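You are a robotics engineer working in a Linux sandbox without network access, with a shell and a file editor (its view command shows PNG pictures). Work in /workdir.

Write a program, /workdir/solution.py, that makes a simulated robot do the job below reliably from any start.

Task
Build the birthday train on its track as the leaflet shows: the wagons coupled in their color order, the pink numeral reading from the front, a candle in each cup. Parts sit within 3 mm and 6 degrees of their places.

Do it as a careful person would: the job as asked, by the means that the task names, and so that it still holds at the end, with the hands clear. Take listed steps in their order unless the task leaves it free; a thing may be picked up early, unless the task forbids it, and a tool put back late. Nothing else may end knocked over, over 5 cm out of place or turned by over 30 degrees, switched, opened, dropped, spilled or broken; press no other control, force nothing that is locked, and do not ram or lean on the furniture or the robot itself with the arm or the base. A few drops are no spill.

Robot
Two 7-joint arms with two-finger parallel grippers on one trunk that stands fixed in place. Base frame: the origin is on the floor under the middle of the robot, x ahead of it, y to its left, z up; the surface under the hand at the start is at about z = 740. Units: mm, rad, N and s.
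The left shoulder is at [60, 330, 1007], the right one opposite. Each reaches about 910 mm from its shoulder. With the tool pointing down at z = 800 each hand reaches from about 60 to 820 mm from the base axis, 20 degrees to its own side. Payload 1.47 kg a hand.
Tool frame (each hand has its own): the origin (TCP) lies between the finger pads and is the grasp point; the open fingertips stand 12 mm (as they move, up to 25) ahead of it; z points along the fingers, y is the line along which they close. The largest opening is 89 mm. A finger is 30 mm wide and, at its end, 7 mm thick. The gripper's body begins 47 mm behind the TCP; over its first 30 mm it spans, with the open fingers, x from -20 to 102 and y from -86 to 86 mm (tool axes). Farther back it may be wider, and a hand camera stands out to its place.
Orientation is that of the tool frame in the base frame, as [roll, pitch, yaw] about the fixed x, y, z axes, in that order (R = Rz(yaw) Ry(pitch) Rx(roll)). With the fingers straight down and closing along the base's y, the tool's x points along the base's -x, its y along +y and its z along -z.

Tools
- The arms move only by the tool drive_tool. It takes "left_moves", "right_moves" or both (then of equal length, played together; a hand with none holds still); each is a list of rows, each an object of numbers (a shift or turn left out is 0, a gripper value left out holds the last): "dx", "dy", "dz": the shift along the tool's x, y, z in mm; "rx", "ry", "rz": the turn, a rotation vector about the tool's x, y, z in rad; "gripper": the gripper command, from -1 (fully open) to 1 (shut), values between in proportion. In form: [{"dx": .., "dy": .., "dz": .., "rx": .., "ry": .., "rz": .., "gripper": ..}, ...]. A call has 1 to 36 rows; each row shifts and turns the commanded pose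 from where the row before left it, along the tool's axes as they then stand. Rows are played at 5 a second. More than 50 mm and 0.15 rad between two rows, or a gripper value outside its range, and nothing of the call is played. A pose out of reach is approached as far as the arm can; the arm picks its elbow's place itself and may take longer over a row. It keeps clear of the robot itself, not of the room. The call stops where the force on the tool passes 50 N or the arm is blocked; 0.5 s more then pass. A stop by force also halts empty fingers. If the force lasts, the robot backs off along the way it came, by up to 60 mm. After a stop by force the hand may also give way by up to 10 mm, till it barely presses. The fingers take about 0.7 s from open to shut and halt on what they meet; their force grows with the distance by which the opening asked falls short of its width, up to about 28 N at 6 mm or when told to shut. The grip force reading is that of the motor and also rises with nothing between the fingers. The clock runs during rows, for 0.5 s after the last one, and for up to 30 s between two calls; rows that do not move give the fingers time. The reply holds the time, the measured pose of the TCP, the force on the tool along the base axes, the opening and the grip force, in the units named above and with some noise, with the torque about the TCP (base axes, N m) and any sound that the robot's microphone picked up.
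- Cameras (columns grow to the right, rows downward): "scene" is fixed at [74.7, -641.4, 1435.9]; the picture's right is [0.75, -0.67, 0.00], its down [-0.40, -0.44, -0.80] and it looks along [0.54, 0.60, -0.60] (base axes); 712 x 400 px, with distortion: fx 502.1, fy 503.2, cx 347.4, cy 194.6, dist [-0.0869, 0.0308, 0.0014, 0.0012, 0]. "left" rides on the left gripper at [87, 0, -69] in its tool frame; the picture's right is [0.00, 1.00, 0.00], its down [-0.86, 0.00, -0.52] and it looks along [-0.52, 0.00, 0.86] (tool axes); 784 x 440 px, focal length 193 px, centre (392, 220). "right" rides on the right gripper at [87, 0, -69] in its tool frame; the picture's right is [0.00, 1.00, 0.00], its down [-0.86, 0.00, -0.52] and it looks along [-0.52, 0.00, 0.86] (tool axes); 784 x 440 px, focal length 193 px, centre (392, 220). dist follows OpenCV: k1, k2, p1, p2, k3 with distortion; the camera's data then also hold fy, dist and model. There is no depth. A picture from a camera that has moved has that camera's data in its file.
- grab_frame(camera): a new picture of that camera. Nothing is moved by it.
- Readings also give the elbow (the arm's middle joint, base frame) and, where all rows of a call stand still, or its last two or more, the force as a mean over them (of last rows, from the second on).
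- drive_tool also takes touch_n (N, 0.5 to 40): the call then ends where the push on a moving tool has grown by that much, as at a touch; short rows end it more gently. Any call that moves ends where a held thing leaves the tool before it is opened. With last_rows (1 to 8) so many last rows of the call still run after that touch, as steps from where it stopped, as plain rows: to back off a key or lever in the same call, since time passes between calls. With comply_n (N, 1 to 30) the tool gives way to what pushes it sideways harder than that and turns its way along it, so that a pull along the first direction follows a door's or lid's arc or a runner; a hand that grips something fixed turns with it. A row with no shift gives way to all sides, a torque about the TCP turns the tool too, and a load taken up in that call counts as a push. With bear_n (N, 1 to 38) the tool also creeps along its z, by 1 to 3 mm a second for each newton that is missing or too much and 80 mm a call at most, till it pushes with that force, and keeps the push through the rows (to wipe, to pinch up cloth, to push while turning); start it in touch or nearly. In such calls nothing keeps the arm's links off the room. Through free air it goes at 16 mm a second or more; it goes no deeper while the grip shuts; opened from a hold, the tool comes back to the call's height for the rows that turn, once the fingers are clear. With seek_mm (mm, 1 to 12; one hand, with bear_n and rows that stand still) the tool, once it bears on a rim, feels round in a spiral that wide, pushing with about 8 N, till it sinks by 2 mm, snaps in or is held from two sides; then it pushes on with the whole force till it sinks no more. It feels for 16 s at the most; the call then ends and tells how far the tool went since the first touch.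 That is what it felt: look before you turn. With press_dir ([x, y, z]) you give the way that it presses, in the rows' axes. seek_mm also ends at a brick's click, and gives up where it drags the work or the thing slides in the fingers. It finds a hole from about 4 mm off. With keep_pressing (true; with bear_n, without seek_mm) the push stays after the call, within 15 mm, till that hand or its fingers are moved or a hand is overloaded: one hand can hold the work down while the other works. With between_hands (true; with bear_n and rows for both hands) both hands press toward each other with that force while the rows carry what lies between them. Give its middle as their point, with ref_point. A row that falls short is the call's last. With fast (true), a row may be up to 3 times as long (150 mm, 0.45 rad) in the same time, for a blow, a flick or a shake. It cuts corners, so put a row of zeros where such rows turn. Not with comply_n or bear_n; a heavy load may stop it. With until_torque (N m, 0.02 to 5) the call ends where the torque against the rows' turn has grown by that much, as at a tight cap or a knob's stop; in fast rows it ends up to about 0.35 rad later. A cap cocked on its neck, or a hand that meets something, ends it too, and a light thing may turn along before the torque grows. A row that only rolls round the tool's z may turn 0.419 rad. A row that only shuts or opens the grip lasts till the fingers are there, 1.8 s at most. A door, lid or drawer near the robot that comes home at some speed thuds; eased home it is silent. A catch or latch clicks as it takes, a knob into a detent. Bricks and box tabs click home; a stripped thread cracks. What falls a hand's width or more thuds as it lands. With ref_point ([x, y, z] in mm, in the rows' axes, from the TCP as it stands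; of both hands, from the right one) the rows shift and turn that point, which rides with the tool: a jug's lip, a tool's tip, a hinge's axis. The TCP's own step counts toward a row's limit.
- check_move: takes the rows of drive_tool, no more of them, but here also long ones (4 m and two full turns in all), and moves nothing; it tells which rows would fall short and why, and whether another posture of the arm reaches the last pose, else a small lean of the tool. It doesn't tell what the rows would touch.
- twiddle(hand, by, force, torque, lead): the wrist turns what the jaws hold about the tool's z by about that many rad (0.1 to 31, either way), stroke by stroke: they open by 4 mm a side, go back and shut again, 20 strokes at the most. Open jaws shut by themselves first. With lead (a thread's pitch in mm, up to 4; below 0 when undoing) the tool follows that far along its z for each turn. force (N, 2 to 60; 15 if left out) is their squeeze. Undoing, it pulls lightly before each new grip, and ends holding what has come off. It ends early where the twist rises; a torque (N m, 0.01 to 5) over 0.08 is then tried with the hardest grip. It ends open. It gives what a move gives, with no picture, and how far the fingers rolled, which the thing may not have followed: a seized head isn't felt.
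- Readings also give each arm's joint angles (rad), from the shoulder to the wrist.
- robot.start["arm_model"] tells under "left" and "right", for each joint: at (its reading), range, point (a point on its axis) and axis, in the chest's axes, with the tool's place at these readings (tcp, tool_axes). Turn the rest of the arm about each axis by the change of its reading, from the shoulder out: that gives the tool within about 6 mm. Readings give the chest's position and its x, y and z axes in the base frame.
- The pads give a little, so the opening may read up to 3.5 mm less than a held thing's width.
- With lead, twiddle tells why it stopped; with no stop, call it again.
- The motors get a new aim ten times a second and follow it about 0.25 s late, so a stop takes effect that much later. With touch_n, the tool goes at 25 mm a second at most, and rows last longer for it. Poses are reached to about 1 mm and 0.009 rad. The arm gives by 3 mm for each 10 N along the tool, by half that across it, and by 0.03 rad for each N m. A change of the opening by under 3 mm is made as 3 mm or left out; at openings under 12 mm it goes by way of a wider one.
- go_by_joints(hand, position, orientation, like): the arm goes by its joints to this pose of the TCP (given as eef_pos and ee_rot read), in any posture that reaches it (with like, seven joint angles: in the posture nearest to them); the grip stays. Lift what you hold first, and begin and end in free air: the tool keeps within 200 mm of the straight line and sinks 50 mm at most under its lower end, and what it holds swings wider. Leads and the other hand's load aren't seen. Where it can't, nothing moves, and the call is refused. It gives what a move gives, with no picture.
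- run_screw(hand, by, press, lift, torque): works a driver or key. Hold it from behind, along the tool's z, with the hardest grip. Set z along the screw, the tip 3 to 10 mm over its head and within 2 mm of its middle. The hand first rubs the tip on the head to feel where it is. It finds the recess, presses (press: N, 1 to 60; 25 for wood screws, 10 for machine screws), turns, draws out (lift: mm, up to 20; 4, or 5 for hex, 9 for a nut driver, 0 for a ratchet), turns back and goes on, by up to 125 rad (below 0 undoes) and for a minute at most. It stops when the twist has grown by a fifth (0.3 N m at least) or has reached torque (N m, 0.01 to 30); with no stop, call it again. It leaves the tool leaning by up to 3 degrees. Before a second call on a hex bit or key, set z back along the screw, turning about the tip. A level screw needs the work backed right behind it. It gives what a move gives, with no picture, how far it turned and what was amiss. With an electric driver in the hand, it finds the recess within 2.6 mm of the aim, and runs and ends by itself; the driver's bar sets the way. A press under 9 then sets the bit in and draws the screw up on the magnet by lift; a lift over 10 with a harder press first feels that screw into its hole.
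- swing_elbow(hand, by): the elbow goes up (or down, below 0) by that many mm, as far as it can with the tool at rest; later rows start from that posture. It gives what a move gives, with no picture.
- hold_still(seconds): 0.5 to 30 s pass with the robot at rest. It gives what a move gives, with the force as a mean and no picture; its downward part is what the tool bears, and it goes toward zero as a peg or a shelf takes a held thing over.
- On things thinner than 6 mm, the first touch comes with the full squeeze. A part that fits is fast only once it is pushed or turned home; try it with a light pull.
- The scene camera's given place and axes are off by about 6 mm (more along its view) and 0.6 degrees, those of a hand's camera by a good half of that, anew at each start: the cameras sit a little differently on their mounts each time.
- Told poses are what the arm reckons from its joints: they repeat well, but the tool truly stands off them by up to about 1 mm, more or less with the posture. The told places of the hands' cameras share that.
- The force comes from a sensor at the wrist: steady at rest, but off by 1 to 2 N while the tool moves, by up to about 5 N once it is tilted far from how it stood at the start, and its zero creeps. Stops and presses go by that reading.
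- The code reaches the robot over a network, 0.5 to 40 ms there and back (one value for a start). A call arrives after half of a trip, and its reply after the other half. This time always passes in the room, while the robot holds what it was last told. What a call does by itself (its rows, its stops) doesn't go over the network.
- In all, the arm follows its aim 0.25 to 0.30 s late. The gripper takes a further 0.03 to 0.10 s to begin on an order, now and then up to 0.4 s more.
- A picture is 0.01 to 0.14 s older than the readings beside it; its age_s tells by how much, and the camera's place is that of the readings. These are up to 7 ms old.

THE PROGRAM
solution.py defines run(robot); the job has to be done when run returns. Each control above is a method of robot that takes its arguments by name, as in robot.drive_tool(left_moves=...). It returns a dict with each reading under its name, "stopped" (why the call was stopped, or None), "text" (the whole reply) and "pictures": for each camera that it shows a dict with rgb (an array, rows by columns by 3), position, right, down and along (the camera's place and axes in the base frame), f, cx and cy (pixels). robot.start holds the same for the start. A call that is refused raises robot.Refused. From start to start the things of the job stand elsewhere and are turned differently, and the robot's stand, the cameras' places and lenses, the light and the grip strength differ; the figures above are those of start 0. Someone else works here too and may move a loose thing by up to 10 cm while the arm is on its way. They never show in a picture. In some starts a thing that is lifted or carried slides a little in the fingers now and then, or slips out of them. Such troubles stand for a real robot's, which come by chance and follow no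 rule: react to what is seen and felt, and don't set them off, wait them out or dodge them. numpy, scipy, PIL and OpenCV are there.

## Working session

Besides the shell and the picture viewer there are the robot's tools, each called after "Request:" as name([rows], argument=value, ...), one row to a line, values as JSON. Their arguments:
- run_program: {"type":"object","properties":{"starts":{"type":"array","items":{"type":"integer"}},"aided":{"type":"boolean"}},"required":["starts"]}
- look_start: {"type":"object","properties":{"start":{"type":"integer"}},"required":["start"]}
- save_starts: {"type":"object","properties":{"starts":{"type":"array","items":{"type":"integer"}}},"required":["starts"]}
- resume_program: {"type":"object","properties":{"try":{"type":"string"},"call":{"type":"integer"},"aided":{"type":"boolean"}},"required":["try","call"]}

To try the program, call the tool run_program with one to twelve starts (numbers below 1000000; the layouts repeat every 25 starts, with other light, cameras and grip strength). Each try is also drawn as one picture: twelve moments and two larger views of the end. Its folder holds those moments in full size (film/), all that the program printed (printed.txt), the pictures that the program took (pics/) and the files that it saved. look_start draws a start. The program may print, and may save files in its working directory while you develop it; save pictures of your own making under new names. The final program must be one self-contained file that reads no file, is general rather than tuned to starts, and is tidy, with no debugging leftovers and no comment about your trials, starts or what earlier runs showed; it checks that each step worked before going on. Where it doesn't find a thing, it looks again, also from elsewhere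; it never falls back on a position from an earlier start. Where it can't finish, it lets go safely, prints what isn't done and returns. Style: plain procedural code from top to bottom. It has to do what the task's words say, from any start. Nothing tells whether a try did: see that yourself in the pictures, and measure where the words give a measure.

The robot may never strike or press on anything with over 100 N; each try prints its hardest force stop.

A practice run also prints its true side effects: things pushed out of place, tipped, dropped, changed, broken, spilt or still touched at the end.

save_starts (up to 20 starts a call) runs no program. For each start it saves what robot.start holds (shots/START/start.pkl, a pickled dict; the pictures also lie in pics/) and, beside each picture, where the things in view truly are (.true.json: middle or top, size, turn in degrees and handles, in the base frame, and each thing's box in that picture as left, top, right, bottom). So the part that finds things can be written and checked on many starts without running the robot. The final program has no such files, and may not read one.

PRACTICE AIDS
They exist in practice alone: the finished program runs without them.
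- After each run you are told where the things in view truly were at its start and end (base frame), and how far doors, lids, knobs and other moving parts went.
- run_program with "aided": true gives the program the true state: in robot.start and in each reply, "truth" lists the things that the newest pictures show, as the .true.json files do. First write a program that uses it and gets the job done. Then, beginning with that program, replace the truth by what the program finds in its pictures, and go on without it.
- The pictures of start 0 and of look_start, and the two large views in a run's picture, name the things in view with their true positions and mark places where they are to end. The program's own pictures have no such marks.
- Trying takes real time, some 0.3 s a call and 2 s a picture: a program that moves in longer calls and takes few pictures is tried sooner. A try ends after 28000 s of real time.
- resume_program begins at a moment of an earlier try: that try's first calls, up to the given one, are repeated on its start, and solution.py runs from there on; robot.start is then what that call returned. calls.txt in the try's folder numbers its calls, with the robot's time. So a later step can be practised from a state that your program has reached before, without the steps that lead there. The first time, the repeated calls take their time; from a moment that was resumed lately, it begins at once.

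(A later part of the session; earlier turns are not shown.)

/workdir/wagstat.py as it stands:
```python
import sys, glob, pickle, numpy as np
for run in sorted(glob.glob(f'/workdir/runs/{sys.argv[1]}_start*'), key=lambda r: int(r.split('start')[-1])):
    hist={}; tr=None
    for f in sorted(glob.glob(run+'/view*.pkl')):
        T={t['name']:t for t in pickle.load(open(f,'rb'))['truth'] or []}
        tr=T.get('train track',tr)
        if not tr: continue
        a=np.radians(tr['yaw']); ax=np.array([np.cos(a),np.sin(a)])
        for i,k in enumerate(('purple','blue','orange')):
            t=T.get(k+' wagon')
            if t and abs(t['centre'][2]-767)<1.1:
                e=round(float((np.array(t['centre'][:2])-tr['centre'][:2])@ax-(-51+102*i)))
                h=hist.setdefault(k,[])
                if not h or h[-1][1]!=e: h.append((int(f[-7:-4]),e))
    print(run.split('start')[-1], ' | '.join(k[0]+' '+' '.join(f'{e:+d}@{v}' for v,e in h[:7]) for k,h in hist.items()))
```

Request:
run_program(starts=[22,11,3,10,19,24,25,27,30,33,37,39], aided=true)

```text
start 22: the program ran to its end; ended at 570 s after 343 calls; force stops 0; side effects: none; picture: runs/019_start22/film.png
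truly, at the start (base frame, mm): train track middle [529.0, -28.0, 768.0], turned -84.0 degrees; engine boiler middle [709.0, 38.0, 767.0], turned 73.0 degrees; smoke stack middle [639.0, 503.0, 755.0], turned -45.0 degrees; engine cab middle [528.0, 284.0, 763.0], turned 57.0 degrees; purple wagon middle [674.0, 163.0, 755.0], turned -87.0 degrees; blue wagon middle [675.0, 343.0, 755.0], turned -93.0 degrees; orange wagon middle [758.0, 199.0, 755.0], turned -97.0 degrees; number four middle [562.0, -396.0, 772.0], turned -32.0 degrees; candle cup middle [701.0, -96.0, 750.0], turned -53.0 degrees; birthday candle middle [675.0, -226.0, 781.0], turned -89.0 degrees; candle cup middle [725.0, -151.0, 750.0], turned -57.0 degrees; birthday candle middle [676.0, -276.0, 781.0], turned -89.0 degrees; candle cup middle [567.0, -296.0, 750.0], turned -95.0 degrees; birthday candle middle [677.0, -326.0, 781.0], turned -89.0 degrees; candle cup middle [601.0, -348.0, 750.0], turned 116.0 degrees; birthday candle middle [678.0, -376.0, 781.0], turned -89.0 degrees
truly, at the end (base frame, mm): train track middle [529.0, -28.0, 768.0], turned -84.0 degrees; engine boiler middle [510.0, 157.0, 801.0], turned -84.0 degrees; smoke stack middle [509.0, 171.0, 832.0], turned -39.0 degrees; engine cab middle [515.0, 103.0, 805.0], turned 96.0 degrees; purple wagon middle [524.0, 22.0, 767.0], turned -84.0 degrees; blue wagon middle [534.0, -80.0, 767.0], turned -84.0 degrees; orange wagon middle [546.0, -182.0, 767.0], turned -84.0 degrees; number four middle [524.0, 21.0, 806.0], turned -84.0 degrees; candle cup middle [533.0, -59.0, 784.0], turned -143.0 degrees; birthday candle middle [533.0, -59.0, 814.0], turned -84.0 degrees; candle cup middle [537.0, -103.0, 784.0],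 turned 82.0 degrees; birthday candle middle [537.0, -104.0, 814.0], turned 66.0 degrees; candle cup middle [544.0, -161.0, 784.0], turned 130.0 degrees; birthday candle middle [544.0, -161.0, 814.0], turned 172.0 degrees; candle cup middle [549.0, -205.0, 784.0], turned 152.0 degrees; birthday candle middle [549.0, -205.0, 814.0], turned -128.0 degrees
boiler: it has turned in the fingers
The train is built.
clock 570 real 765

start 11: the program ran to its end; ended at 531 s after 343 calls; force stops 0; side effects: none; picture: runs/019_start11/film.png
truly, at the start (base frame, mm): train track middle [525.0, 69.0, 768.0], turned -90.0 degrees; engine boiler middle [366.0, 183.0, 767.0], turned 71.0 degrees; smoke stack middle [502.0, 432.0, 755.0], turned -58.0 degrees; engine cab middle [729.0, 274.0, 763.0], turned 162.0 degrees; purple wagon middle [650.0, 222.0, 755.0], turned -81.0 degrees; blue wagon middle [662.0, 346.0, 755.0], turned 1.0 degrees; orange wagon middle [744.0, 159.0, 755.0], turned -84.0 degrees; number four middle [861.0, -297.0, 772.0], turned 95.0 degrees; candle cup middle [622.0, -42.0, 750.0], turned -63.0 degrees; birthday candle middle [730.0, -35.0, 781.0], turned -85.0 degrees; candle cup middle [671.0, -158.0, 750.0], turned -99.0 degrees; birthday candle middle [734.0, -85.0, 781.0], turned -85.0 degrees; candle cup middle [688.0, -264.0, 750.0], turned 21.0 degrees; birthday candle middle [738.0, -135.0, 781.0], turned -85.0 degrees; candle cup middle [530.0, -231.0, 750.0], turned -100.0 degrees; birthday candle middle [742.0, -185.0, 781.0], turned -85.0 degrees
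truly, at the end (base frame, mm): train track middle [526.0, 69.0, 768.0], turned -90.0 degrees; engine boiler middle [525.0, 255.0, 801.0], turned -90.0 degrees; smoke stack middle [526.0, 268.0, 832.0], turned 74.0 degrees; engine cab middle [525.0, 202.0, 805.0], turned -180.0 degrees; purple wagon middle [526.0, 120.0, 767.0], turned -90.0 degrees; blue wagon middle [526.0, 17.0, 767.0], turned -90.0 degrees; orange wagon middle [527.0, -84.0, 767.0], turned -90.0 degrees; number four middle [526.0, 119.0, 806.0], turned -90.0 degrees; candle cup middle [527.0, 38.0, 784.0], turned 73.0 degrees; birthday candle middle [527.0, 39.0, 814.0], turned -179.0 degrees; candle cup middle [527.0, -5.0, 784.0], turned -84.0 degrees; birthday candle middle [527.0, -6.0, 814.0], turned -15.0 degrees; candle cup middle [527.0, -106.0, 784.0], turned -68.0 degrees; birthday candle middle [527.0, -63.0, 814.0], turned -15.0 degrees; candle cup middle [527.0, -63.0, 784.0], turned 124.0 degrees; birthday candle middle [527.0, -106.0, 814.0], turned -15.0 degrees
The train is built.
clock 531 real 712

start 3: the program ran to its end; ended at 511 s after 317 calls; force stops 0; side effects: none; picture: runs/019_start3/film.png
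truly, at the start (base frame, mm): train track middle [535.0, 0.0, 768.0], turned -90.0 degrees; engine boiler middle [421.0, -14.0, 767.0], turned -159.0 degrees; smoke stack middle [702.0, 394.0, 755.0], turned -114.0 degrees; engine cab middle [592.0, 479.0, 763.0], turned 26.0 degrees; purple wagon middle [639.0, 109.0, 755.0], turned -72.0 degrees; blue wagon middle [610.0, 360.0, 755.0], turned -66.0 degrees; orange wagon middle [744.0, 113.0, 755.0], turned -100.0 degrees; number four middle [377.0, -260.0, 772.0], turned -25.0 degrees; candle cup middle [651.0, -51.0, 750.0], turned -68.0 degrees; birthday candle middle [751.0, -129.0, 781.0], turned -100.0 degrees; candle cup middle [669.0, -193.0, 750.0], turned 69.0 degrees; birthday candle middle [742.0, -178.0, 781.0], turned -100.0 degrees; candle cup middle [644.0, -309.0, 750.0], turned -88.0 degrees; birthday candle middle [733.0, -228.0, 781.0], turned -100.0 degrees; candle cup middle [601.0, -305.0, 750.0], turned 166.0 degrees; birthday candle middle [724.0, -277.0, 781.0], turned -100.0 degrees
truly, at the end (base frame, mm): train track middle [535.0, 0.0, 768.0], turned -90.0 degrees; engine boiler middle [535.0, 186.0, 801.0], turned -90.0 degrees; smoke stack middle [535.0, 198.0, 832.0], turned 128.0 degrees; engine cab middle [535.0, 132.0, 805.0], turned -180.0 degrees; purple wagon middle [535.0, 51.0, 767.0], turned -90.0 degrees; blue wagon middle [535.0, -51.0, 767.0], turned -90.0 degrees; orange wagon middle [536.0, -153.0, 767.0], turned -90.0 degrees; number four middle [535.0, 50.0, 806.0], turned -90.0 degrees; candle cup middle [536.0, -29.0, 784.0], turned -113.0 degrees; birthday candle middle [536.0, -29.0, 814.0], turned -45.0 degrees; candle cup middle [536.0, -73.0, 784.0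], turned -113.0 degrees; birthday candle middle [536.0, -73.0, 814.0], turned -30.0 degrees; candle cup middle [536.0, -176.0, 784.0], turned -114.0 degrees; birthday candle middle [537.0, -132.0, 814.0], turned 165.0 degrees; candle cup middle [536.0, -132.0, 784.0], turned 46.0 degrees; birthday candle middle [537.0, -176.0, 814.0], turned 165.0 degrees
The train is built.
clock 511 real 651

start 10: the program ran to its end; ended at 512 s after 319 calls; force stops 0; side effects: none; picture: runs/019_start10/film.png
truly, at the start (base frame, mm): train track middle [507.0, 33.0, 768.0], turned -89.0 degrees; engine boiler middle [669.0, 74.0, 767.0], turned 132.0 degrees; smoke stack middle [336.0, 225.0, 755.0], turned 114.0 degrees; engine cab middle [441.0, 424.0, 763.0], turned -147.0 degrees; purple wagon middle [639.0, 237.0, 755.0], turned -138.0 degrees; blue wagon middle [683.0, 389.0, 755.0], turned 98.0 degrees; orange wagon middle [743.0, 196.0, 755.0], turned 89.0 degrees; number four middle [375.0, -57.0, 772.0], turned 11.0 degrees; candle cup middle [717.0, -86.0, 750.0], turned -102.0 degrees; birthday candle middle [770.0, -169.0, 781.0], turned -115.0 degrees; candle cup middle [661.0, -101.0, 750.0], turned -63.0 degrees; birthday candle middle [749.0, -214.0, 781.0], turned -115.0 degrees; candle cup middle [630.0, -208.0, 750.0], turned 24.0 degrees; birthday candle middle [728.0, -260.0, 781.0], turned -115.0 degrees; candle cup middle [564.0, -269.0, 750.0], turned -29.0 degrees; birthday candle middle [707.0, -305.0, 781.0], turned -115.0 degrees
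truly, at the end (base frame, mm): train track middle [507.0, 33.0, 768.0], turned -89.0 degrees; engine boiler middle [505.0, 219.0, 801.0], turned -89.0 degrees; smoke stack middle [505.0, 231.0, 832.0], turned 19.0 degrees; engine cab middle [505.0, 165.0, 805.0], turned 91.0 degrees; purple wagon middle [506.0, 84.0, 767.0], turned -89.0 degrees; blue wagon middle [507.0, -19.0, 767.0], turned -89.0 degrees; orange wagon middle [509.0, -120.0, 767.0], turned -90.0 degrees; number four middle [507.0, 83.0, 806.0], turned -89.0 degrees; candle cup middle [509.0, -144.0, 784.0], turned 164.0 degrees; birthday candle middle [508.0, 3.0, 814.0], turned -30.0 degrees; candle cup middle [508.0, 3.0, 784.0], turned -109.0 degrees; birthday candle middle [508.0, -41.0, 814.0], turned -14.0 degrees; candle cup middle [508.0, -41.0, 784.0], turned -141.0 degrees; birthday candle middle [510.0, -99.0, 814.0], turned 166.0 degrees; candle cup middle [510.0, -99.0, 784.0], turned -111.0 degrees; birthday candle middle [509.0, -144.0, 814.0], turned 166.0 degrees
The train is built.
clock 512 real 681

start 19: the program ran to its end; ended at 498 s after 307 calls; force stops 0; side effects: none; picture: runs/019_start19/film.png
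truly, at the start (base frame, mm): train track middle [501.0, -45.0, 768.0], turned -90.0 degrees; engine boiler middle [479.0, 316.0, 767.0], turned -30.0 degrees; smoke stack middle [592.0, -27.0, 755.0], turned 177.0 degrees; engine cab middle [393.0, 187.0, 763.0], turned -137.0 degrees; purple wagon middle [649.0, 183.0, 755.0], turned -93.0 degrees; blue wagon middle [665.0, 326.0, 755.0], turned -85.0 degrees; orange wagon middle [743.0, 90.0, 755.0], turned -87.0 degrees; number four middle [612.0, -446.0, 772.0], turned -19.0 degrees; candle cup middle [631.0, -203.0, 750.0], turned -125.0 degrees; birthday candle middle [759.0, -241.0, 781.0], turned -91.0 degrees; candle cup middle [625.0, -253.0, 750.0], turned -74.0 degrees; birthday candle middle [758.0, -291.0, 781.0], turned -91.0 degrees; candle cup middle [550.0, -347.0, 750.0], turned -67.0 degrees; birthday candle middle [757.0, -341.0, 781.0], turned -91.0 degrees; candle cup middle [605.0, -389.0, 750.0], turned 67.0 degrees; birthday candle middle [756.0, -391.0, 781.0], turned -91.0 degrees
truly, at the end (base frame, mm): train track middle [501.0, -45.0, 768.0], turned -90.0 degrees; engine boiler middle [500.0, 141.0, 801.0], turned -90.0 degrees; smoke stack middle [499.0, 154.0, 832.0], turned -165.0 degrees; engine cab middle [500.0, 87.0, 805.0], turned -90.0 degrees; purple wagon middle [501.0, 6.0, 767.0], turned -90.0 degrees; blue wagon middle [502.0, -96.0, 767.0], turned -89.0 degrees; orange wagon middle [503.0, -197.0, 767.0], turned -89.0 degrees; number four middle [501.0, 5.0, 806.0], turned -90.0 degrees; candle cup middle [502.0, -75.0, 784.0], turned 147.0 degrees; birthday candle middle [502.0, -75.0, 814.0], turned -60.0 degrees; candle cup middle [503.0, -119.0, 784.0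], turned -178.0 degrees; birthday candle middle [503.0, -119.0, 814.0], turned 46.0 degrees; candle cup middle [503.0, -176.0, 784.0], turned -126.0 degrees; birthday candle middle [504.0, -176.0, 814.0], turned -59.0 degrees; candle cup middle [504.0, -221.0, 784.0], turned -37.0 degrees; birthday candle middle [504.0, -221.0, 814.0], turned 61.0 degrees
The train is built.
clock 498 real 680

start 24: the program ran to its end; ended at 551 s after 344 calls; force stops 0; side effects: none; picture: runs/019_start24/film.png
truly, at the start (base frame, mm): train track middle [586.0, 40.0, 768.0], turned -92.0 degrees; engine boiler middle [582.0, 474.0, 767.0], turned 84.0 degrees; smoke stack middle [531.0, 317.0, 755.0], turned -14.0 degrees; engine cab middle [447.0, 334.0, 763.0], turned -141.0 degrees; purple wagon middle [751.0, 243.0, 755.0], turned -81.0 degrees; blue wagon middle [721.0, 396.0, 755.0], turned -79.0 degrees; orange wagon middle [757.0, 95.0, 755.0], turned -123.0 degrees; number four middle [786.0, -89.0, 772.0], turned -71.0 degrees; candle cup middle [679.0, -96.0, 750.0], turned 39.0 degrees; birthday candle middle [770.0, -184.0, 781.0], turned -102.0 degrees; candle cup middle [684.0, -210.0, 750.0], turned -103.0 degrees; birthday candle middle [759.0, -233.0, 781.0], turned -102.0 degrees; candle cup middle [555.0, -224.0, 750.0], turned -114.0 degrees; birthday candle middle [749.0, -282.0, 781.0], turned -102.0 degrees; candle cup middle [564.0, -373.0, 750.0], turned -112.0 degrees; birthday candle middle [739.0, -331.0, 781.0], turned -102.0 degrees
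truly, at the end (base frame, mm): train track middle [586.0, 40.0, 768.0], turned -92.0 degrees; engine boiler middle [592.0, 226.0, 801.0], turned -92.0 degrees; smoke stack middle [592.0, 239.0, 832.0], turned -136.0 degrees; engine cab middle [589.0, 173.0, 805.0], turned 88.0 degrees; purple wagon middle [587.0, 90.0, 767.0], turned -91.0 degrees; blue wagon middle [586.0, -12.0, 767.0], turned -91.0 degrees; orange wagon middle [583.0, -112.0, 767.0], turned -91.0 degrees; number four middle [587.0, 90.0, 806.0], turned -92.0 degrees; candle cup middle [587.0, 10.0, 784.0], turned -53.0 degrees; birthday candle middle [587.0, 10.0, 814.0], turned -16.0 degrees; candle cup middle [583.0, -91.0, 784.0], turned 29.0 degrees; birthday candle middle [586.0, -34.0, 814.0], turned 13.0 degrees; candle cup middle [585.0, -34.0, 784.0], turned -100.0 degrees; birthday candle middle [583.0, -92.0, 814.0], turned 13.0 degrees; candle cup middle [582.0, -135.0, 784.0], turned 111.0 degrees; birthday candle middle [582.0, -135.0, 814.0], turned -166.0 degrees
purple wagon: it slipped out of the fingers
The train is built.
clock 551 real 726

start 25: the program ran to its end; ended at 639 s after 410 calls; force stops 0; side effects: none; picture: runs/019_start25/film.png
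truly, at the start (base frame, mm): train track middle [528.0, 102.0, 768.0], turned -90.0 degrees; engine boiler middle [616.0, 468.0, 767.0], turned -146.0 degrees; smoke stack middle [481.0, 456.0, 755.0], turned -81.0 degrees; engine cab middle [387.0, 248.0, 763.0], turned -161.0 degrees; purple wagon middle [669.0, 193.0, 755.0], turned 96.0 degrees; blue wagon middle [751.0, 406.0, 755.0], turned -85.0 degrees; orange wagon middle [755.0, 257.0, 755.0], turned -88.0 degrees; number four middle [612.0, -371.0, 772.0], turned 24.0 degrees; candle cup middle [732.0, -25.0, 750.0], turned -101.0 degrees; birthday candle middle [753.0, -105.0, 781.0], turned -110.0 degrees; candle cup middle [671.0, -6.0, 750.0], turned -74.0 degrees; birthday candle middle [737.0, -153.0, 781.0], turned -110.0 degrees; candle cup middle [609.0, -206.0, 750.0], turned -95.0 degrees; birthday candle middle [720.0, -200.0, 781.0], turned -110.0 degrees; candle cup middle [547.0, -270.0, 750.0], turned -71.0 degrees; birthday candle middle [703.0, -247.0, 781.0], turned -110.0 degrees
truly, at the end (base frame, mm): train track middle [528.0, 102.0, 768.0], turned -90.0 degrees; engine boiler middle [528.0, 288.0, 801.0], turned -90.0 degrees; smoke stack middle [528.0, 301.0, 832.0], turned 128.0 degrees; engine cab middle [528.0, 234.0, 805.0], turned 0.0 degrees; purple wagon middle [528.0, 153.0, 767.0], turned -90.0 degrees; blue wagon middle [528.0, 50.0, 767.0], turned -90.0 degrees; orange wagon middle [529.0, -51.0, 767.0], turned -90.0 degrees; number four middle [528.0, 152.0, 806.0], turned -90.0 degrees; candle cup middle [529.0, 27.0, 784.0], turned -40.0 degrees; birthday candle middle [528.0, 72.0, 814.0], turned 149.0 degrees; candle cup middle [528.0, 72.0, 784.0],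 turned 114.0 degrees; birthday candle middle [529.0, 27.0, 814.0], turned -30.0 degrees; candle cup middle [529.0, -30.0, 784.0], turned 68.0 degrees; birthday candle middle [529.0, -30.0, 814.0], turned 151.0 degrees; candle cup middle [529.0, -74.0, 784.0], turned -146.0 degrees; birthday candle middle [529.0, -75.0, 814.0], turned 150.0 degrees
numeral: it does not go in
The train is built.
clock 639 real 867

start 27: the program ran to its end; ended at 487 s after 307 calls; force stops 0; side effects: none; picture: runs/019_start27/film.png
truly, at the start (base frame, mm): train track middle [485.0, 108.0, 768.0], turned -92.0 degrees; engine boiler middle [584.0, 419.0, 767.0], turned -93.0 degrees; smoke stack middle [642.0, 533.0, 755.0], turned 38.0 degrees; engine cab middle [359.0, 302.0, 763.0], turned 159.0 degrees; purple wagon middle [640.0, 290.0, 755.0], turned -87.0 degrees; blue wagon middle [712.0, 445.0, 755.0], turned -86.0 degrees; orange wagon middle [731.0, 248.0, 755.0], turned -88.0 degrees; number four middle [643.0, 190.0, 772.0], turned -108.0 degrees; candle cup middle [615.0, -19.0, 750.0], turned -124.0 degrees; birthday candle middle [682.0, -78.0, 781.0], turned -89.0 degrees; candle cup middle [571.0, -153.0, 750.0], turned -151.0 degrees; birthday candle middle [683.0, -128.0, 781.0], turned -89.0 degrees; candle cup middle [563.0, -239.0, 750.0], turned 87.0 degrees; birthday candle middle [684.0, -178.0, 781.0], turned -89.0 degrees; candle cup middle [600.0, -309.0, 750.0], turned -75.0 degrees; birthday candle middle [685.0, -228.0, 781.0], turned -89.0 degrees
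truly, at the end (base frame, mm): train track middle [485.0, 108.0, 768.0], turned -92.0 degrees; engine boiler middle [492.0, 294.0, 801.0], turned -92.0 degrees; smoke stack middle [493.0, 307.0, 832.0], turned -174.0 degrees; engine cab middle [490.0, 240.0, 805.0], turned 88.0 degrees; purple wagon middle [487.0, 157.0, 767.0], turned -92.0 degrees; blue wagon middle [484.0, 55.0, 767.0], turned -92.0 degrees; orange wagon middle [480.0, -47.0, 767.0], turned -92.0 degrees; number four middle [487.0, 156.0, 806.0], turned -93.0 degrees; candle cup middle [485.0, 76.0, 784.0], turned -141.0 degrees; birthday candle middle [485.0, 76.0, 814.0], turned -138.0 degrees; candle cup middle [483.0, 33.0, 784.0], turned -3.0 degrees; birthday candle middle [483.0, 33.0, 814.0], turned -166.0 degrees; candle cup middle [481.0, -26.0, 784.0], turned 25.0 degrees; birthday candle middle [481.0, -26.0, 814.0], turned 178.0 degrees; candle cup middle [479.0, -70.0, 784.0], turned -47.0 degrees; birthday candle middle [479.0, -70.0, 814.0], turned 178.0 degrees
The train is built.
clock 487 real 663

start 30: the program ran to its end; ended at 525 s after 329 calls; force stops 0; side effects: none; picture: runs/019_start30/film.png
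truly, at the start (base frame, mm): train track middle [460.0, -76.0, 768.0], turned -178.0 degrees; engine boiler middle [725.0, 215.0, 767.0], turned 4.0 degrees; smoke stack middle [409.0, 56.0, 755.0], turned 88.0 degrees; engine cab middle [475.0, 206.0, 763.0], turned 10.0 degrees; purple wagon middle [652.0, 111.0, 755.0], turned -76.0 degrees; blue wagon middle [743.0, 318.0, 755.0], turned -146.0 degrees; orange wagon middle [745.0, 121.0, 755.0], turned -92.0 degrees; number four middle [433.0, -446.0, 772.0], turned -73.0 degrees; candle cup middle [505.0, -246.0, 750.0], turned -109.0 degrees; birthday candle middle [711.0, -165.0, 781.0], turned -86.0 degrees; candle cup middle [548.0, -323.0, 750.0], turned -59.0 degrees; birthday candle middle [714.0, -215.0, 781.0], turned -86.0 degrees; candle cup middle [608.0, -279.0, 750.0], turned -41.0 degrees; birthday candle middle [718.0, -265.0, 781.0], turned -86.0 degrees; candle cup middle [746.0, -406.0, 750.0], turned -115.0 degrees; birthday candle middle [721.0, -314.0, 781.0], turned -86.0 degrees
truly, at the end (base frame, mm): train track middle [460.0, -76.0, 768.0], turned -178.0 degrees; engine boiler middle [646.0, -71.0, 801.0], turned -179.0 degrees; smoke stack middle [659.0, -71.0, 832.0], turned -14.0 degrees; engine cab middle [592.0, -72.0, 805.0], turned 92.0 degrees; purple wagon middle [512.0, -75.0, 767.0], turned -178.0 degrees; blue wagon middle [410.0, -78.0, 767.0], turned -179.0 degrees; orange wagon middle [307.0, -80.0, 767.0], turned -179.0 degrees; number four middle [511.0, -75.0, 806.0], turned -179.0 degrees; candle cup middle [431.0, -77.0, 784.0], turned 133.0 degrees; birthday candle middle [431.0, -77.0, 814.0], turned -118.0 degrees; candle cup middle [387.0, -78.0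, 784.0], turned -88.0 degrees; birthday candle middle [388.0, -78.0, 814.0], turned 151.0 degrees; candle cup middle [329.0, -79.0, 784.0], turned -68.0 degrees; birthday candle middle [329.0, -80.0, 814.0], turned 167.0 degrees; candle cup middle [285.0, -80.0, 784.0], turned 174.0 degrees; birthday candle middle [285.0, -80.0, 814.0], turned 167.0 degrees
cup 4: it is no longer there
The train is built.
clock 525 real 697

start 33: the program ran to its end; ended at 490 s after 314 calls; force stops 0; side effects: none; picture: runs/019_start33/film.png
truly, at the start (base frame, mm): train track middle [462.0, 115.0, 768.0], turned -89.0 degrees; engine boiler middle [529.0, 553.0, 767.0], turned -76.0 degrees; smoke stack middle [341.0, 367.0, 755.0], turned -114.0 degrees; engine cab middle [677.0, 269.0, 763.0], turned 176.0 degrees; purple wagon middle [577.0, 165.0, 755.0], turned -73.0 degrees; blue wagon middle [765.0, 521.0, 755.0], turned -73.0 degrees; orange wagon middle [745.0, 262.0, 755.0], turned -88.0 degrees; number four middle [863.0, -160.0, 772.0], turned -42.0 degrees; candle cup middle [694.0, -22.0, 750.0], turned -124.0 degrees; birthday candle middle [733.0, -88.0, 781.0], turned -90.0 degrees; candle cup middle [541.0, -196.0, 750.0], turned 18.0 degrees; birthday candle middle [734.0, -138.0, 781.0], turned -90.0 degrees; candle cup middle [551.0, -250.0, 750.0], turned -58.0 degrees; birthday candle middle [734.0, -188.0, 781.0], turned -90.0 degrees; candle cup middle [623.0, -284.0, 750.0], turned -7.0 degrees; birthday candle middle [734.0, -238.0, 781.0], turned -90.0 degrees
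truly, at the end (base frame, mm): train track middle [462.0, 116.0, 768.0], turned -89.0 degrees; engine boiler middle [460.0, 301.0, 801.0], turned -90.0 degrees; smoke stack middle [460.0, 314.0, 832.0], turned -129.0 degrees; engine cab middle [461.0, 248.0, 805.0], turned -179.0 degrees; purple wagon middle [462.0, 165.0, 767.0], turned -89.0 degrees; blue wagon middle [464.0, 64.0, 767.0], turned -89.0 degrees; orange wagon middle [465.0, -38.0, 767.0], turned -89.0 degrees; number four middle [462.0, 165.0, 806.0], turned -89.0 degrees; candle cup middle [464.0, 85.0, 784.0], turned 29.0 degrees; birthday candle middle [465.0, 85.0, 814.0], turned 32.0 degrees; candle cup middle [465.0, 41.0, 784.0], turned -87.0 degrees; birthday candle middle [465.0, 41.0, 814.0], turned 32.0 degrees; candle cup middle [466.0, -16.0, 784.0], turned -97.0 degrees; birthday candle middle [466.0, -16.0, 814.0], turned 17.0 degrees; candle cup middle [466.0, -61.0, 784.0], turned -67.0 degrees; birthday candle middle [466.0, -61.0, 814.0], turned -179.0 degrees
The train is built.
clock 490 real 654

start 37: the program ran to its end; ended at 522 s after 313 calls; force stops 0; side effects: none; picture: runs/019_start37/film.png
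truly, at the start (base frame, mm): train track middle [585.0, 50.0, 768.0], turned -90.0 degrees; engine boiler middle [393.0, 305.0, 767.0], turned -137.0 degrees; smoke stack middle [664.0, 459.0, 755.0], turned 157.0 degrees; engine cab middle [465.0, 107.0, 763.0], turned 72.0 degrees; purple wagon middle [692.0, 206.0, 755.0], turned -66.0 degrees; blue wagon middle [777.0, 393.0, 755.0], turned -67.0 degrees; orange wagon middle [800.0, 183.0, 755.0], turned -100.0 degrees; number four middle [765.0, -82.0, 772.0], turned -176.0 degrees; candle cup middle [710.0, -41.0, 750.0], turned -76.0 degrees; birthday candle middle [755.0, -194.0, 781.0], turned -97.0 degrees; candle cup middle [705.0, -113.0, 750.0], turned -112.0 degrees; birthday candle middle [749.0, -244.0, 781.0], turned -97.0 degrees; candle cup middle [565.0, -296.0, 750.0], turned -69.0 degrees; birthday candle middle [743.0, -293.0, 781.0], turned -97.0 degrees; candle cup middle [661.0, -307.0, 750.0], turned -57.0 degrees; birthday candle middle [737.0, -343.0, 781.0], turned -97.0 degrees
truly, at the end (base frame, mm): train track middle [585.0, 50.0, 768.0], turned -90.0 degrees; engine boiler middle [585.0, 236.0, 801.0], turned -90.0 degrees; smoke stack middle [585.0, 249.0, 832.0], turned 143.0 degrees; engine cab middle [585.0, 182.0, 805.0], turned -90.0 degrees; purple wagon middle [585.0, 100.0, 767.0], turned -90.0 degrees; blue wagon middle [585.0, -3.0, 767.0], turned -90.0 degrees; orange wagon middle [586.0, -103.0, 767.0], turned -90.0 degrees; number four middle [585.0, 100.0, 806.0], turned -90.0 degrees; candle cup middle [586.0, 19.0, 784.0], turned 66.0 degrees; birthday candle middle [586.0, 19.0, 814.0], turned -60.0 degrees; candle cup middle [585.0, -25.0, 784.0],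 turned 144.0 degrees; birthday candle middle [585.0, -25.0, 814.0], turned -75.0 degrees; candle cup middle [586.0, -82.0, 784.0], turned -37.0 degrees; birthday candle middle [586.0, -81.0, 814.0], turned 75.0 degrees; candle cup middle [586.0, -126.0, 784.0], turned -23.0 degrees; birthday candle middle [586.0, -126.0, 814.0], turned -75.0 degrees
boiler: it may not sit right
The train is built.
clock 522 real 715

start 39: the program ran to its end; ended at 525 s after 324 calls; force stops 0; side effects: none; picture: runs/019_start39/film.png
truly, at the start (base frame, mm): train track middle [516.0, 77.0, 768.0], turned -90.0 degrees; engine boiler middle [403.0, 262.0, 767.0], turned -44.0 degrees; smoke stack middle [729.0, 292.0, 755.0], turned 140.0 degrees; engine cab middle [517.0, 413.0, 763.0], turned -87.0 degrees; purple wagon middle [658.0, 220.0, 755.0], turned -83.0 degrees; blue wagon middle [671.0, 415.0, 755.0], turned 137.0 degrees; orange wagon middle [744.0, 196.0, 755.0], turned -87.0 degrees; number four middle [654.0, -47.0, 772.0], turned 84.0 degrees; candle cup middle [685.0, 48.0, 750.0], turned -76.0 degrees; birthday candle middle [678.0, -115.0, 781.0], turned -84.0 degrees; candle cup middle [607.0, -3.0, 750.0], turned -126.0 degrees; birthday candle middle [683.0, -164.0, 781.0], turned -84.0 degrees; candle cup middle [604.0, -131.0, 750.0], turned -76.0 degrees; birthday candle middle [688.0, -214.0, 781.0], turned -84.0 degrees; candle cup middle [568.0, -277.0, 750.0], turned -76.0 degrees; birthday candle middle [693.0, -264.0, 781.0], turned -84.0 degrees
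truly, at the end (base frame, mm): train track middle [516.0, 77.0, 768.0], turned -90.0 degrees; engine boiler middle [515.0, 263.0, 801.0], turned -90.0 degrees; smoke stack middle [516.0, 276.0, 832.0], turned 66.0 degrees; engine cab middle [515.0, 209.0, 805.0], turned 90.0 degrees; purple wagon middle [516.0, 128.0, 767.0], turned -89.0 degrees; blue wagon middle [517.0, 26.0, 767.0], turned -90.0 degrees; orange wagon middle [518.0, -75.0, 767.0], turned -90.0 degrees; number four middle [516.0, 127.0, 806.0], turned -89.0 degrees; candle cup middle [518.0, -54.0, 784.0], turned -134.0 degrees; birthday candle middle [518.0, 48.0, 814.0], turned 61.0 degrees; candle cup middle [518.0, 48.0, 784.0], turned -96.0 degrees; birthday candle middle [518.0, 4.0, 814.0], turned -150.0 degrees; candle cup middle [518.0, 4.0, 784.0], turned 61.0 degrees; birthday candle middle [518.0, -54.0, 814.0], turned 150.0 degrees; candle cup middle [518.0, -98.0, 784.0], turned -165.0 degrees; birthday candle middle [518.0, -98.0, 814.0], turned 166.0 degrees
The train is built.
clock 525 real 701
```

```bash
cd /workdir && ls && ls src && wc -l src/* && python3 wagstat.py 019; python3 stats.py 019 q
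```

```text
__pycache__
cals.pkl
close.pkl
cur.py
dev.py
f1.py
fit1.py
fit2.py
fit3.py
fit4.py
fit5.py
fit6.py
geo.py
grip_cam.pkl
grip_eef.pkl
lib0.py
lib1.py
mk.sh
pics
replay.py
runs
shots
solution.py
src
start0
stats.py
t_grip.py
t_plan.py
t_refit.py
t_rest.py
t_search.py
t_seat.py
t_survey.py
tapstat.py
trace_tail.py
tune.py
view
vt.py
wagstat.py
a_shapes.py
b_camera.py
c_fit.py
d_search.py
e_room.py
f_motion.py
g_plan.py
h_steps.py
i_find.py
j_handle.py
k_task.py
  261 src/a_shapes.py
   84 src/b_camera.py
  159 src/c_fit.py
  150 src/d_search.py
  116 src/e_room.py
  167 src/f_motion.py
  167 src/g_plan.py
   76 src/h_steps.py
  201 src/i_find.py
  179 src/j_handle.py
  124 src/k_task.py
 1684 total
3 p +0@27 | b +1@32 +0@47 | o +0@37
10 p +0@27 | b +1@32 | o +0@37
11 p +0@27 | b +1@32 | o +1@37 +0@60
19 p +0@27 | b +0@32 | o +0@37 -1@62
22 p +2@33 +1@48 | b +1@38 | o +2@43
24 p +1@32 | b +1@37 | o +0@42 -1@62
25 p +0@27 | b +1@32 | o +1@37 +0@73
27 p +2@27 | b +2@32 | o +2@37
30 p -1@27 | b -1@32 | o -1@37 +0@66
33 p +1@27 +2@42 | b +1@32 | o +1@37
37 p +1@30 | b +2@35 | o +1@40 +0@65
39 p +0@27 | b +0@32 | o +0@37 -1@62
3: boilL3 cabL1 stacL2 purpL1 blueL1 oranL/201 numeL4 cp1R1 cp2R1 cp3R1 cp4R1 cn1R/101 cn2R/101 cn3R1 cn4R1
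10: boilL4 cabL1 stacL3 purpL1 blueL1 oranL1 numeL1 cp1R1 cp2R1 cp3R1 cp4R1 cn1R/101 cn2R/101 cn3R1 cn4R1
11: boilL1 cabL2 stacL1 purpL1 blueL1 oranL1 numeR*/20 numeR4 cp1R1 cp2R1 cp3R4 cp4R1 cn1R/101 cn2R/101 cn3R/101 cn4R/101
19: boilL1 cabL1 stacL1 purpL1 blueL1 oranL/101 numeR1 cp1R1 cp2R1 cp3R1 cp4R2 cn1R/101 cn2R/101 cn3R/101 cn4R/101
22: boilL1[it has turned in the f] boil boilL1 cabL1 stacL4 purpL1 blueL1 oranL1 numeR1 cp1R1 cp2R1 cp3R1 cp4R2 cn1R1 cn2R1 cn3R1 cn4R1
24: boilL2 cabL5 stacL1 purpL[it slipped out of the ] purp purpL1 blueL1 oranR/351 numeR/204 cp1R1 cp2R1 cp3R1 cp4R1 cn1R/101 cn2R/101 cn3R/101 cn4R1
25: boilL1 cabL1 stacL1 purpL1 blueL1 oranL1 numeR/1025[it does not go in] nume numeL1 cp1L1 cp2R/101 cp3R1 cp4R1 cn1R/101 cn2R/101 cn3R1 cn4R1
27: boilL1 cabL2 stacL1 purpL1 blueL1 oranL1 numeL1 cp1L1 cp2R1 cp3R2 cp4R1 cn1R1 cn2R1 cn3R1 cn4R1
30: boilL3 cabL1 stacR2 purpL1 blueL1 oranL/101 numeR1 cp1R1 cp2R1 cp3R2 cp4R[it is no longer there] cp4 cp4R2 cn1R1 cn2R1 cn3R1 cn4R1
33: boilL1 cabL2 stacL/102 purpL1 blueL/101 oranL1 numeR/351 cp1R1 cp2R1 cp3R2 cp4R1 cn1R/101 cn2R/101 cn3R/101 cn4R1
37: boilL1[it may not sit right] boil cabL1 stacL1 purpL1 blueL/101 oranL/101 numeR/101 cp1R1 cp2R1 cp3R1 cp4R3 cn1R/101 cn2R/101 cn3R1 cn4R1
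39: boilL1 cabL3 stacL1 purpL1 blueL1 oranL1 numeL/104 cp1L1 cp2R1 cp3L2 cp4R1 cn1R1 cn2R1 cn3R1 cn4R1
{'boiler': (np.float64(1.7), 4), 'cab': (np.float64(1.8), 5), 'stack': (np.float64(1.7), 4), 'purple': (np.float64(1.0), 1), 'blue': (np.float64(1.0), 1), 'orange': (np.float64(1.0), 1), 'numeral': (np.float64(2.0), 4), 'cup': (np.float64(1.2), 4), 'candle': (np.float64(1.0), 1)}
boiler 216 [0.24 0.52 0.61 0.77 0.88]
track 758 [0.59 0.62 0.68 0.79 0.91]
cab 136 [0.56 0.65 0.74 0.87 0.96]
stack 133 [0.74 0.83 0.88 0.94 0.97]
purple 241 [0.22 0.73 0.79 0.86 0.91]
blue 375 [0.64 0.75 0.79 0.86 0.92]
orange 351 [0.69 0.73 0.8  0.88 0.95]
numeral 159 [0.73 0.81 0.85 0.93 0.98]
cup 721 [0.17 0.62 0.67 0.82 0.92]
rack 149 [0.75 0.76 0.81 0.93 0.99]
candle 532 [0.5  0.73 0.86 0.99 1.  ]
```

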